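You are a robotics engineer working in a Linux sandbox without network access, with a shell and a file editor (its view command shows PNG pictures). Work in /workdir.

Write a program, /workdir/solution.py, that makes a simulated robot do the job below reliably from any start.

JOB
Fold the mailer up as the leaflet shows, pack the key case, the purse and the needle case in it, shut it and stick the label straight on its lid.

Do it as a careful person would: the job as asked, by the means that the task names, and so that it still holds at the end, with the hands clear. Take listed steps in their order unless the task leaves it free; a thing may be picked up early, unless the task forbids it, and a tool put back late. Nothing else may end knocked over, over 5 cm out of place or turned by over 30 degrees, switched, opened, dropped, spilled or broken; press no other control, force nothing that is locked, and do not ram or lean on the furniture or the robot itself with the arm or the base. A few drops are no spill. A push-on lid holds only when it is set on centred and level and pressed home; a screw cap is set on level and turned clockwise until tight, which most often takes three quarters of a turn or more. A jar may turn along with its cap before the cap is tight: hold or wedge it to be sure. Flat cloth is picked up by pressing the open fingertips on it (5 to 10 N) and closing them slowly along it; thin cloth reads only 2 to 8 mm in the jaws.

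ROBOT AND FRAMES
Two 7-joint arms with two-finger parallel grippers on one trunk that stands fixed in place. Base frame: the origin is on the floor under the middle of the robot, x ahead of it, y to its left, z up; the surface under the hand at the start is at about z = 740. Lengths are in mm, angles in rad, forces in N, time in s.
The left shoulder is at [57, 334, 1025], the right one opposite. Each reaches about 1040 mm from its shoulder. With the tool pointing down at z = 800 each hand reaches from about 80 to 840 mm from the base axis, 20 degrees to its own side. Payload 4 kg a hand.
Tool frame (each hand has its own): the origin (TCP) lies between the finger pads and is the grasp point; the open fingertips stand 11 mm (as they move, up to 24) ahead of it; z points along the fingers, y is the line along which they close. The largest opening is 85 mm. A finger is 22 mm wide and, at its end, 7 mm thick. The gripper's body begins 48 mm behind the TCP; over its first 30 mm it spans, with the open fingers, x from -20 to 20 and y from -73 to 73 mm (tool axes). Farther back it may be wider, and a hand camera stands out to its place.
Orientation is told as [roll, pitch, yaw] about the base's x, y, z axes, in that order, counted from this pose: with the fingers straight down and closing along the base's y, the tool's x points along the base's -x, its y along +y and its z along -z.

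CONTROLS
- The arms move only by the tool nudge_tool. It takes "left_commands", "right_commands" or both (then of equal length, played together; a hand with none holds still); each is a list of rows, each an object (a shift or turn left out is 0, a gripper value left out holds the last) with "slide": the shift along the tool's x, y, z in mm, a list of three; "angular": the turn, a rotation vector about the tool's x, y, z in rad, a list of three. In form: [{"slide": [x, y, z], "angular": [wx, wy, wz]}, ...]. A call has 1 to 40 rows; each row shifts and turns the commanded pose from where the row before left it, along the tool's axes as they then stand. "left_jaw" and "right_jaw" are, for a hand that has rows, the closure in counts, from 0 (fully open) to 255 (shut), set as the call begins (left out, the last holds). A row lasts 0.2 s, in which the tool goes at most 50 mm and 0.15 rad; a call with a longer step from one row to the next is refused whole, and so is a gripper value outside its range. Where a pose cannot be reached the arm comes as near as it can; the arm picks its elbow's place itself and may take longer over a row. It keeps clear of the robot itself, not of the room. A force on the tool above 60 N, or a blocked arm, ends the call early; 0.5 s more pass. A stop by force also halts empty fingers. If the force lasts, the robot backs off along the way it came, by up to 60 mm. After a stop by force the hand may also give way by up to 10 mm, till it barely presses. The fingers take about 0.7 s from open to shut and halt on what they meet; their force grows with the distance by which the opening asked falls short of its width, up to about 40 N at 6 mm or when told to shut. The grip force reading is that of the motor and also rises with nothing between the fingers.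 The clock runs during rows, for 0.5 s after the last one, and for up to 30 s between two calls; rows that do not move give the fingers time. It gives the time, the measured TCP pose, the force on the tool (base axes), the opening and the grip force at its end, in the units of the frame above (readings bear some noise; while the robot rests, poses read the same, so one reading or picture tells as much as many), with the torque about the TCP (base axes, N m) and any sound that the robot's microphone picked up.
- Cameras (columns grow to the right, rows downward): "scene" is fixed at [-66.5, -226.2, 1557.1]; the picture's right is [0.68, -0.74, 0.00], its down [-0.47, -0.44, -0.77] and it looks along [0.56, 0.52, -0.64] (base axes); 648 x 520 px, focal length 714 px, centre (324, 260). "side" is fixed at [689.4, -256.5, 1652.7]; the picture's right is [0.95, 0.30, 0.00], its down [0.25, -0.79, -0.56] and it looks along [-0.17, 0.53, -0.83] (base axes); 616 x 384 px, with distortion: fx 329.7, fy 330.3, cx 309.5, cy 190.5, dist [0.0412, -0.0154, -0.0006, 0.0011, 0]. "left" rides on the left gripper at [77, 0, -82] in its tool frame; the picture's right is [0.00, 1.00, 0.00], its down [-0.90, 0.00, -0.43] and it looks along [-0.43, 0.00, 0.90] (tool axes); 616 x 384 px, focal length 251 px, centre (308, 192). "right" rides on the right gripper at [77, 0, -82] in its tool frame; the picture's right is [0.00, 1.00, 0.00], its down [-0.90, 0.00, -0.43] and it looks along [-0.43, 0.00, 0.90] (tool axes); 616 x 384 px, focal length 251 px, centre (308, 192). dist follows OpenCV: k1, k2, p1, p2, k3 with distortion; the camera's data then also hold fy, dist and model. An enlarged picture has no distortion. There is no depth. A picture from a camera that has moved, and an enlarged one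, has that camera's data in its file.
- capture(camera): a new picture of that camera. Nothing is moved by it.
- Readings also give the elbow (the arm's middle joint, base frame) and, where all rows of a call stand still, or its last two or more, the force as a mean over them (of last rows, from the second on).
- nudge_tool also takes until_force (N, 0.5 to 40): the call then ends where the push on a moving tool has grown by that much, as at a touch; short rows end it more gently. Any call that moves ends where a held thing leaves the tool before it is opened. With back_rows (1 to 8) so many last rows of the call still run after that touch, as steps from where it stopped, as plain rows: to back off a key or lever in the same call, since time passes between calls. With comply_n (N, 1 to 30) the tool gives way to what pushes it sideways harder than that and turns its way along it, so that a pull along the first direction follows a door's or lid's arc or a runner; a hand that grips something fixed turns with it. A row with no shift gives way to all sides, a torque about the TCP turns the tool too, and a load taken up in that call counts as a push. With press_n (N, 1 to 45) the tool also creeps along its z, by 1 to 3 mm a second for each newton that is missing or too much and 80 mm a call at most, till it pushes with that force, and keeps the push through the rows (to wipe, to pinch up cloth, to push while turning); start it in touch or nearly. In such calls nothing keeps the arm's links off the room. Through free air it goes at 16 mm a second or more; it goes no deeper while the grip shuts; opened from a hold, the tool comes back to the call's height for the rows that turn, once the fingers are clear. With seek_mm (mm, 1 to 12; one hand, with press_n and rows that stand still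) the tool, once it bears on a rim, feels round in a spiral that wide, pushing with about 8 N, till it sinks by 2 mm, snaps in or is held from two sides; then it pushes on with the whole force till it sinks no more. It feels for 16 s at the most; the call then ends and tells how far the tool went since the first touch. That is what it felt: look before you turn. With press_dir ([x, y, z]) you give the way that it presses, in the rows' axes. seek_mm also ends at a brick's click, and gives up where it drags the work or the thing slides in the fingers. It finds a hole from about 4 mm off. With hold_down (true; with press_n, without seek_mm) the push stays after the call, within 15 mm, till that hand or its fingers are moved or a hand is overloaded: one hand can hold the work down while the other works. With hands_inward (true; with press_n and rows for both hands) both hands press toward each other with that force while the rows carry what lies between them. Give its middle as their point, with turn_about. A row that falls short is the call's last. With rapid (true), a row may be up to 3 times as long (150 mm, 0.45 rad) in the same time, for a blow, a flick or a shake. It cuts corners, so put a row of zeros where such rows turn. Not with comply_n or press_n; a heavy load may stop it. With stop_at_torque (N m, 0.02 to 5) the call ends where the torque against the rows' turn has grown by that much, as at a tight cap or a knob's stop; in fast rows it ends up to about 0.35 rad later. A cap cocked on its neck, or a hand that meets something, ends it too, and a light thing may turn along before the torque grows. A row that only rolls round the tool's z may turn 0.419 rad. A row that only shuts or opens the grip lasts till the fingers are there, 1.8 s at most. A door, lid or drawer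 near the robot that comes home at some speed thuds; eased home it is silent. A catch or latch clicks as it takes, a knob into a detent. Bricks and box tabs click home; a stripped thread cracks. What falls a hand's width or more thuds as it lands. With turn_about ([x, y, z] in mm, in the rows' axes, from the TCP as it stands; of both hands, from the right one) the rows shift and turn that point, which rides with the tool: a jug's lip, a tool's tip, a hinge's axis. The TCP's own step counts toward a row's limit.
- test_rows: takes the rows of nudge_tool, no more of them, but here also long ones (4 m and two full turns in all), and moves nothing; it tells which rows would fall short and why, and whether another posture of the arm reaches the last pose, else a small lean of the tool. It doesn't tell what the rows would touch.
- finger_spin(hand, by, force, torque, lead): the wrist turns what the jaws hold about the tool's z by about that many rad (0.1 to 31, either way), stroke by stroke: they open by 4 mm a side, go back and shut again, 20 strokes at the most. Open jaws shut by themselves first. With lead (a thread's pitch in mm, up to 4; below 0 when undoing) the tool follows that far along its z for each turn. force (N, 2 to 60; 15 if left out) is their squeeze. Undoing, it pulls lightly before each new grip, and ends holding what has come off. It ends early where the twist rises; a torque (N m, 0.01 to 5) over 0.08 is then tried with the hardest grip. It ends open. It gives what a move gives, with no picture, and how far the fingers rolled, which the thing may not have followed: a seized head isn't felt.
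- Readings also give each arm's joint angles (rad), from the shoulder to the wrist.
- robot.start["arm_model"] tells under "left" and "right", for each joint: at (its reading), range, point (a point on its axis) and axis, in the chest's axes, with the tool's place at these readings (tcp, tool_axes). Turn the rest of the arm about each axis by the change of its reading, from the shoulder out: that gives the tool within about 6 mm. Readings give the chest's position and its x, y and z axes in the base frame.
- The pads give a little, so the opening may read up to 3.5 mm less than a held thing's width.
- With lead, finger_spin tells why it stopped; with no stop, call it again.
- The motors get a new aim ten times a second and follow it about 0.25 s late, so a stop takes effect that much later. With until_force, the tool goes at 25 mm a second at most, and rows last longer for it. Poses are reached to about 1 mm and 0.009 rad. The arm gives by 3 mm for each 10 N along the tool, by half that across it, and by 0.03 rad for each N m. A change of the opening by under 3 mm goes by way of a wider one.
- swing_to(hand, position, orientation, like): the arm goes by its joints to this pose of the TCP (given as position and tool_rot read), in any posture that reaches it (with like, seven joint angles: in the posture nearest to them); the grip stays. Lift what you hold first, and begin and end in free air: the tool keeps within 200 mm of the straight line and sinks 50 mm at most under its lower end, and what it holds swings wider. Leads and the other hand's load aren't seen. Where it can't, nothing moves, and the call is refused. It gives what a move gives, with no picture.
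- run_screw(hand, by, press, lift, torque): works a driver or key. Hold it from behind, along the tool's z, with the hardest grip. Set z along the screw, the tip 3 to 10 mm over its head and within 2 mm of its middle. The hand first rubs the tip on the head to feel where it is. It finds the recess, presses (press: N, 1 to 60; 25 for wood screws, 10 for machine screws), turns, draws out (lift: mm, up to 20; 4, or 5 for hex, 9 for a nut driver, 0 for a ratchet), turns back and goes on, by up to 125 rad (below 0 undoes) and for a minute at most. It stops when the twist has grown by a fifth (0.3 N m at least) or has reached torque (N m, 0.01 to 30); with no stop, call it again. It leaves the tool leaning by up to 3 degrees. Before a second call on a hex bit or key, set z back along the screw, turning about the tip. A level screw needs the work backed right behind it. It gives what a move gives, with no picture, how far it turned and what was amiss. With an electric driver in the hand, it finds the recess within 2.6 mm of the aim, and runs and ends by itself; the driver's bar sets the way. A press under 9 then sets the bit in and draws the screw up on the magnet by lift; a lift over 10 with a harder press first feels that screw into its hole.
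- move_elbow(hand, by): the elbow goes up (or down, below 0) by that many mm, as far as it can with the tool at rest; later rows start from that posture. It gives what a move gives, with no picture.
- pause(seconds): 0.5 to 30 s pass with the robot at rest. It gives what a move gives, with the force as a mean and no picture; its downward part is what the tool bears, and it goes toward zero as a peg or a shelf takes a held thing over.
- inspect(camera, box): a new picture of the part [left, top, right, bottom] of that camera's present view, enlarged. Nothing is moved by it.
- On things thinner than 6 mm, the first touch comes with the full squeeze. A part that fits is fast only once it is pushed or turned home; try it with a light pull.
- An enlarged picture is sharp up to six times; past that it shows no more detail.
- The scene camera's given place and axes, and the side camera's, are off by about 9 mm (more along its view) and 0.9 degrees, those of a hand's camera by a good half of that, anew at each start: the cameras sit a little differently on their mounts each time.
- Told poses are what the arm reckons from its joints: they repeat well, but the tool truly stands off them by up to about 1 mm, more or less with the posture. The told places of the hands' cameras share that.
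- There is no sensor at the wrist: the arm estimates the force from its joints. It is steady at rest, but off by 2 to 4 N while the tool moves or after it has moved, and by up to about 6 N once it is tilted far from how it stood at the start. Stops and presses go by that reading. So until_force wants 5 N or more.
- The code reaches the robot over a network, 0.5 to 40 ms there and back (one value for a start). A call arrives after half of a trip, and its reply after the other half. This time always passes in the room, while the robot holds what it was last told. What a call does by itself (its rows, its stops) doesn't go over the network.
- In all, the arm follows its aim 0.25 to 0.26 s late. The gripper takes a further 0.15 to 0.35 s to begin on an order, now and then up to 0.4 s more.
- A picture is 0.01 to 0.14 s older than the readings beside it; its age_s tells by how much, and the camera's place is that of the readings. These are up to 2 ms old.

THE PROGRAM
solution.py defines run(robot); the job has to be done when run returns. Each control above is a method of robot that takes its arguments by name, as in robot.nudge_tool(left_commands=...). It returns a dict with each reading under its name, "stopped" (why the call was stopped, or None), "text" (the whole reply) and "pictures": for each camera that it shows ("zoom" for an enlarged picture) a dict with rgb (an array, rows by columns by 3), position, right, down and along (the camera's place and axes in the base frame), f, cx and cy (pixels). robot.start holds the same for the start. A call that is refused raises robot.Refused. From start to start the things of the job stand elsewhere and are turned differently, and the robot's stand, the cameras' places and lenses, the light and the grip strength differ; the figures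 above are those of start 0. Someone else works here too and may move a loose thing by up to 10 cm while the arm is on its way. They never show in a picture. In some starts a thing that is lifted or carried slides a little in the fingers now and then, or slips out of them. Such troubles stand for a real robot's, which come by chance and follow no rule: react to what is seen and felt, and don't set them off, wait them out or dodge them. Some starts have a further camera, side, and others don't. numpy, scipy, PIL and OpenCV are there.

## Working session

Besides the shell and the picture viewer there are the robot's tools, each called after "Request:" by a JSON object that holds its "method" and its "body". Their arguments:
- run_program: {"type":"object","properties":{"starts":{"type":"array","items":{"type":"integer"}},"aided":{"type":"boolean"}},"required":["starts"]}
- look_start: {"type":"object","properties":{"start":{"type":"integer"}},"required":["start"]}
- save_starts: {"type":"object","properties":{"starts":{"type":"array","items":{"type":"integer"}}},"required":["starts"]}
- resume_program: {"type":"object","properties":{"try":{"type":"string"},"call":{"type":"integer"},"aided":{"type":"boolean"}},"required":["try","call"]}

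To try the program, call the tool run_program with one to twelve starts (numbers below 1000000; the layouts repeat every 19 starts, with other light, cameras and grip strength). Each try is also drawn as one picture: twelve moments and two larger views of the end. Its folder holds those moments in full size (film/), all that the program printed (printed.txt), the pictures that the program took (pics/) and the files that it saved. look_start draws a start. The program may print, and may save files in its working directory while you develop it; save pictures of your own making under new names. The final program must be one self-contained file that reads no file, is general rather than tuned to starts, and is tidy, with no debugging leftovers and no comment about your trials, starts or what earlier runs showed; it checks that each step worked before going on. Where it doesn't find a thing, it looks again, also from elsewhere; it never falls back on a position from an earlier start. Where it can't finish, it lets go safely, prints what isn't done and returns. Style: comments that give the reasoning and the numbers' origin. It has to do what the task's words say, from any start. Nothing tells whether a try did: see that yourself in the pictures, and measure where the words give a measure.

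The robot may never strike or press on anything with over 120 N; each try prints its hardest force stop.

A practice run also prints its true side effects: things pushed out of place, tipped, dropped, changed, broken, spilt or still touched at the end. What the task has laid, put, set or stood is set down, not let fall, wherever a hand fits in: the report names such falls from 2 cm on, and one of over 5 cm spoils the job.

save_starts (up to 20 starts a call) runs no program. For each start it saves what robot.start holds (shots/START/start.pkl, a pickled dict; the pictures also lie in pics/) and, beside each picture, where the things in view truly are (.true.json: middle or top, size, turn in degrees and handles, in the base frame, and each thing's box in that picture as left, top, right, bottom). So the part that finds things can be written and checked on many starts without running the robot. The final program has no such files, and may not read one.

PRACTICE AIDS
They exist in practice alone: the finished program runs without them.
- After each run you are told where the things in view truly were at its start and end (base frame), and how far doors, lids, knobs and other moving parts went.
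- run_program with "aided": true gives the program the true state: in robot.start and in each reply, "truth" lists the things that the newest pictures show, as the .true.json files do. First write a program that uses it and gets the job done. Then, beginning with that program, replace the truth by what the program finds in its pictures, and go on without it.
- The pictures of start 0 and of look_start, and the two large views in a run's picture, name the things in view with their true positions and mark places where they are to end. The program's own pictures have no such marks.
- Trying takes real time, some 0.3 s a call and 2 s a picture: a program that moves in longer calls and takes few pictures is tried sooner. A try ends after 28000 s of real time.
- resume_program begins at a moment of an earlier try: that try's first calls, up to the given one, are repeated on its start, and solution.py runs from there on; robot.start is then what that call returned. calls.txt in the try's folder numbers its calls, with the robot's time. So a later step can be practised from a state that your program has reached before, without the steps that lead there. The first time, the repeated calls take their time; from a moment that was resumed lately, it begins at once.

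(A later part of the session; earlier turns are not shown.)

```bash
cd /workdir; dev/build.sh final; for s in 154 162 157; do echo == $s; sed -n '/== front_wall/,$p' runs/104_start$s/log.txt | grep -vE "prise front" | cut -c1-140; done; diff tmp/src_102/f_job.py src/f_job.py; diff runs/102_start150/solution.py solution.py; tail -25 solution.py
```

```text
2280 solution.py
== 154
== front_wall #63 t86 real 150
#71 t99 front_wall look at [454 298] -95 err [-1.8  0.6] 0.4 | q0.12 
#79 t115 front_wall measure at [462 300] -95 err [-1.   0.3] 0.1 front=9(9) | q0.11 
#86 t135 front_wall measure at [462 300] -95 err [-1.5  1.1] 0.0 front=84(84) lfe=-8(-6) rfe=-7(-6) | q0.26 
#94 t147 flap look at [462 302] -95 err [1.4 2.4] 0.5 | q0.07 
#103 t172 flap measure at [462 303] -95 err [ 1.1 -0. ] 0.7 flap=12(14) | q0.17 
   prise flap #96 t159.5 z 767.8 F [1. 1. 0.] 
   prise flap #97 t161.2 z 764.4 F [-1.  1.  4.] 
   prise flap #98 t162.7 z 764.6 F [12.  1.  1.] 
   prise flap #99 t166.0 z 776.6 F [12.  2. -0.] 
   prise flap #100 t169.2 z 804.9 F [10.  2.  2.] 
   prise flap #101 t170.5 z 815.8 F [1. 0. 0.] 
flap caught, width 3.2
#127 t217 strip right measure at [438 305] -94 err [ 0.4 25.1] 0.6 ri=19(13) | q-0.36 <<< BAD
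   prise right inner #120 t203.6 z 769.3 F [-2. -2. -0.] 
   prise right inner #121 t205.3 z 763.6 F [-2. -2.  3.] 
   prise right inner #122 t206.8 z 763.2 F [ -4. -14.   7.] 
   prise right inner #123 t210.1 z 772.9 F [ -1. -14.   0.] 
   prise right inner #124 t214.4 z 816.3 F [ -3. -11.   8.] 
   prise right inner #125 t216.0 z 828.6 F [ 0. -1.  0.] 
#148 t253 strip left measure at [439 307] -94 err [ 1.1 24.5] 0.7 li=17(12) | ri 19(13) q-0.38 <<< BAD
   prise left inner #141 t239.1 z 767.1 F [0. 0. 1.] 
   prise left inner #142 t240.8 z 763.6 F [-1. -0.  7.] 
   prise left inner #143 t242.4 z 763.7 F [ 1. 11.  4.] 
   prise left inner #144 t245.7 z 776.9 F [ 2. 12.  1.] 
   prise left inner #145 t250.0 z 816.2 F [-1.  9.  6.] 
   prise left inner #146 t251.7 z 828.1 F [0. 1. 1.] 
OK t256 real 503
== 162
== front_wall #73 t103 real 178
#81 t116 front_wall look at [455 287] -94 err [-1.2  0.9] -0.1 | q0.15 
#89 t133 front_wall measure at [462 289] -94 err [-1.  -0.1] 0.2 front=9(9) | q0.15 
#96 t153 front_wall measure at [463 289] -94 err [-1.2  1.1] 0.1 front=84(84) lfe=-7(-6) rfe=-7(-6) | q0.34 
#104 t165 flap look at [463 291] -94 err [1.2 2.6] 0.2 | q0.10 
#113 t190 flap measure at [463 292] -94 err [1.4 2. ] 0.5 flap=18(16) | q0.28 
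   prise flap #106 t176.9 z 768.8 F [-2.  0.  1.] 
   prise flap #107 t178.7 z 764.7 F [-1.  2.  4.] 
   prise flap #108 t180.2 z 764.8 F [10. -2.  1.] 
   prise flap #109 t183.5 z 777.6 F [11. -0. -1.] 
   prise flap #110 t186.7 z 805.6 F [ 6. -0.  3.] 
   prise flap #111 t188.9 z 818.3 F [-3. -0. -0.] 
flap caught, width 2.9
#137 t237 strip right measure at [442 295] -94 err [-0.9 24.1] -0.1 ri=3(14) | q-0.36 <<< BAD
#145 t253 strip right measure at [444 299] -94 err [-1.1 23.8] -0.7 ri=9(18) | q-0.37 <<< BAD
   prise right inner #130 t223.4 z 767.6 F [-1. -0.  1.] 
   prise right inner #131 t225.2 z 763.8 F [-2. -2.  7.] 
   prise right inner #132 t226.7 z 764.0 F [ -3. -12.  11.] 
   prise right inner #133 t230.1 z 772.8 F [ -2. -10.   0.] 
   prise right inner #134 t234.4 z 816.2 F [ -2. -11.  10.] 
   prise right inner #135 t235.9 z 826.7 F [-2.  1.  0.] 
   prise right inner #138 t239.0 z 767.4 F [-1. -2.  1.] 
   prise right inner #139 t240.9 z 764.0 F [-4. -4. 10.] 
   prise right inner #140 t242.5 z 763.9 F [ -7. -22.  15.] 
   prise right inner #141 t246.0 z 773.3 F [ -3. -17.   4.] 
   prise right inner #142 t250.4 z 813.0 F [-1. -2.  0.] 
   prise right inner #143 t251.7 z 826.9 F [0. 1. 0.] 
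FAILED #155 t267 strip left probe time is up ['flap_then_strips:2520', 'strips:2508', 'hold:1380', 'go:1320', '_guarded:2500']
{'front': 83.7, 'back': 0.0, 'lid': 0.1, 'flap': 16.0, 'lo': 0.0, 'lt': -0.0, 'li': 0.0, 'lfe': -6.0, 'lbe': 0.2, 'lw': 0.3, 'ro': 0.0, 'rt'
== 157
== front_wall #71 t101 real 169
#79 t114 front_wall look at [442 347] -98 err [-0.9  1.2] 0.3 | q0.20 
#87 t130 front_wall measure at [447 348] -99 err [-0.5  0.7] 0.2 front=9(9) | q0.20 
#94 t151 front_wall measure at [447 349] -98 err [-0.7  1.6] 0.2 front=84(84) lfe=-7(-6) rfe=-7(-6) | q0.40 
#102 t164 flap look at [447 351] -98 err [1.8 3.1] 0.4 | q0.19 
#111 t181 flap measure at [447 351] -98 err [1.6 1.3] 0.5 flap=18(16) | q0.29 
   prise flap #104 t168.1 z 769.3 F [0. 0. 2.] 
   prise flap #105 t169.9 z 764.7 F [ 0. -0.  5.] 
   prise flap #106 t171.4 z 764.8 F [10.  0.  2.] 
   prise flap #107 t174.8 z 777.2 F [11. -1. -1.] 
   prise flap #108 t177.9 z 805.8 F [10.  1.  2.] 
   prise flap #109 t179.6 z 816.5 F [-0.  0.  0.] 
flap caught, width 3.2
#135 t226 strip right measure at [427 356] -98 err [ 0.9 23.7] 0.5 ri=16(13) | q-0.35 <<< BAD
   prise right inner #128 t212.9 z 767.1 F [ 1. -3.  1.] 
   prise right inner #129 t214.7 z 763.8 F [-2. -2.  8.] 
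   prise right inner #130 t216.2 z 763.7 F [-2. -9.  7.] 
   prise right inner #131 t219.6 z 772.1 F [  1. -11.   0.] 
   prise right inner #132 t223.9 z 815.4 F [ -1. -11.   9.] 
   prise right inner #133 t225.5 z 827.0 F [ 1. -1. -0.] 
#156 t264 strip left measure at [428 358] -98 err [ 2.3 23.9] 0.4 li=8(11) | q-0.32 <<< BAD
   prise left inner #149 t250.6 z 768.4 F [-1. -0.  1.] 
   prise left inner #150 t252.3 z 763.6 F [-2. -1.  7.] 
   prise left inner #151 t253.8 z 763.8 F [ 1. 11.  4.] 
   prise left inner #152 t257.2 z 777.0 F [ 2. 11.  2.] 
   prise left inner #153 t261.5 z 816.4 F [2. 8. 6.] 
   prise left inner #154 t263.1 z 828.4 F [ 0.  0. -1.] 
OK t267 real 495
378c378,380
<             self.go(hand, [raised(at(0, -7), 15), raised(at(0, -7), 4), at(low, -7)], speed=60, wait=2, loaded=True)
---
>             self.go(hand, [raised(at(0, -7), 15), raised(at(0, -7), 5)], speed=60, loaded=True)
>             # Hard tips meet a hard table: the jolt grows with the speed, and at 60 N the arm stops.
>             self.go(hand, [at(low, -7)], speed=10, wait=2, loaded=True)
1662c1662,1664
<             self.go(hand, [raised(at(0, -7), 15), raised(at(0, -7), 4), at(low, -7)], speed=60, wait=2, loaded=True)
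---
>             self.go(hand, [raised(at(0, -7), 15), raised(at(0, -7), 5)], speed=60, loaded=True)
>             # Hard tips meet a hard table: the jolt grows with the speed, and at 60 N the arm stops.
>             self.go(hand, [at(low, -7)], speed=10, wait=2, loaded=True)
                ('shut the lid', self.shut), ('stick the label on', self.label_lid)]

    def withdraw(self):
        """Sets down what is carried, opens both hands and lifts them clear."""
        arms = self.arms
        if self.carried:
            self.set_down(raised(arms.aim['left'], TABLE - arms.aim['left'][2]))
        for hand in HANDS:
            here = arms.aim[hand] = arms.pose(hand)
            arms.move({hand: [here]}, jaws={hand: min(arms.width(hand) + 20, OPEN)}, wait=3)
            arms.move({hand: [backed(here, 40), at_least(backed(here, 40), TABLE + 200)]}, speed=80)


def run(robot):
    job = Job(robot)
    steps = job.steps()
    for number, (_, step) in enumerate(steps):
        try:
            step()
        except Exception as reason:   # whatever it was, the hands have to be left safe
            print(f'Stopped: {reason}. Not done: ' + '; '.join(name for name, _ in steps[number:]) + '.')
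            with contextlib.suppress(Failed, robot.Refused):
                job.withdraw()
            return
    print('The mailer is folded, packed, shut and labelled.')
```

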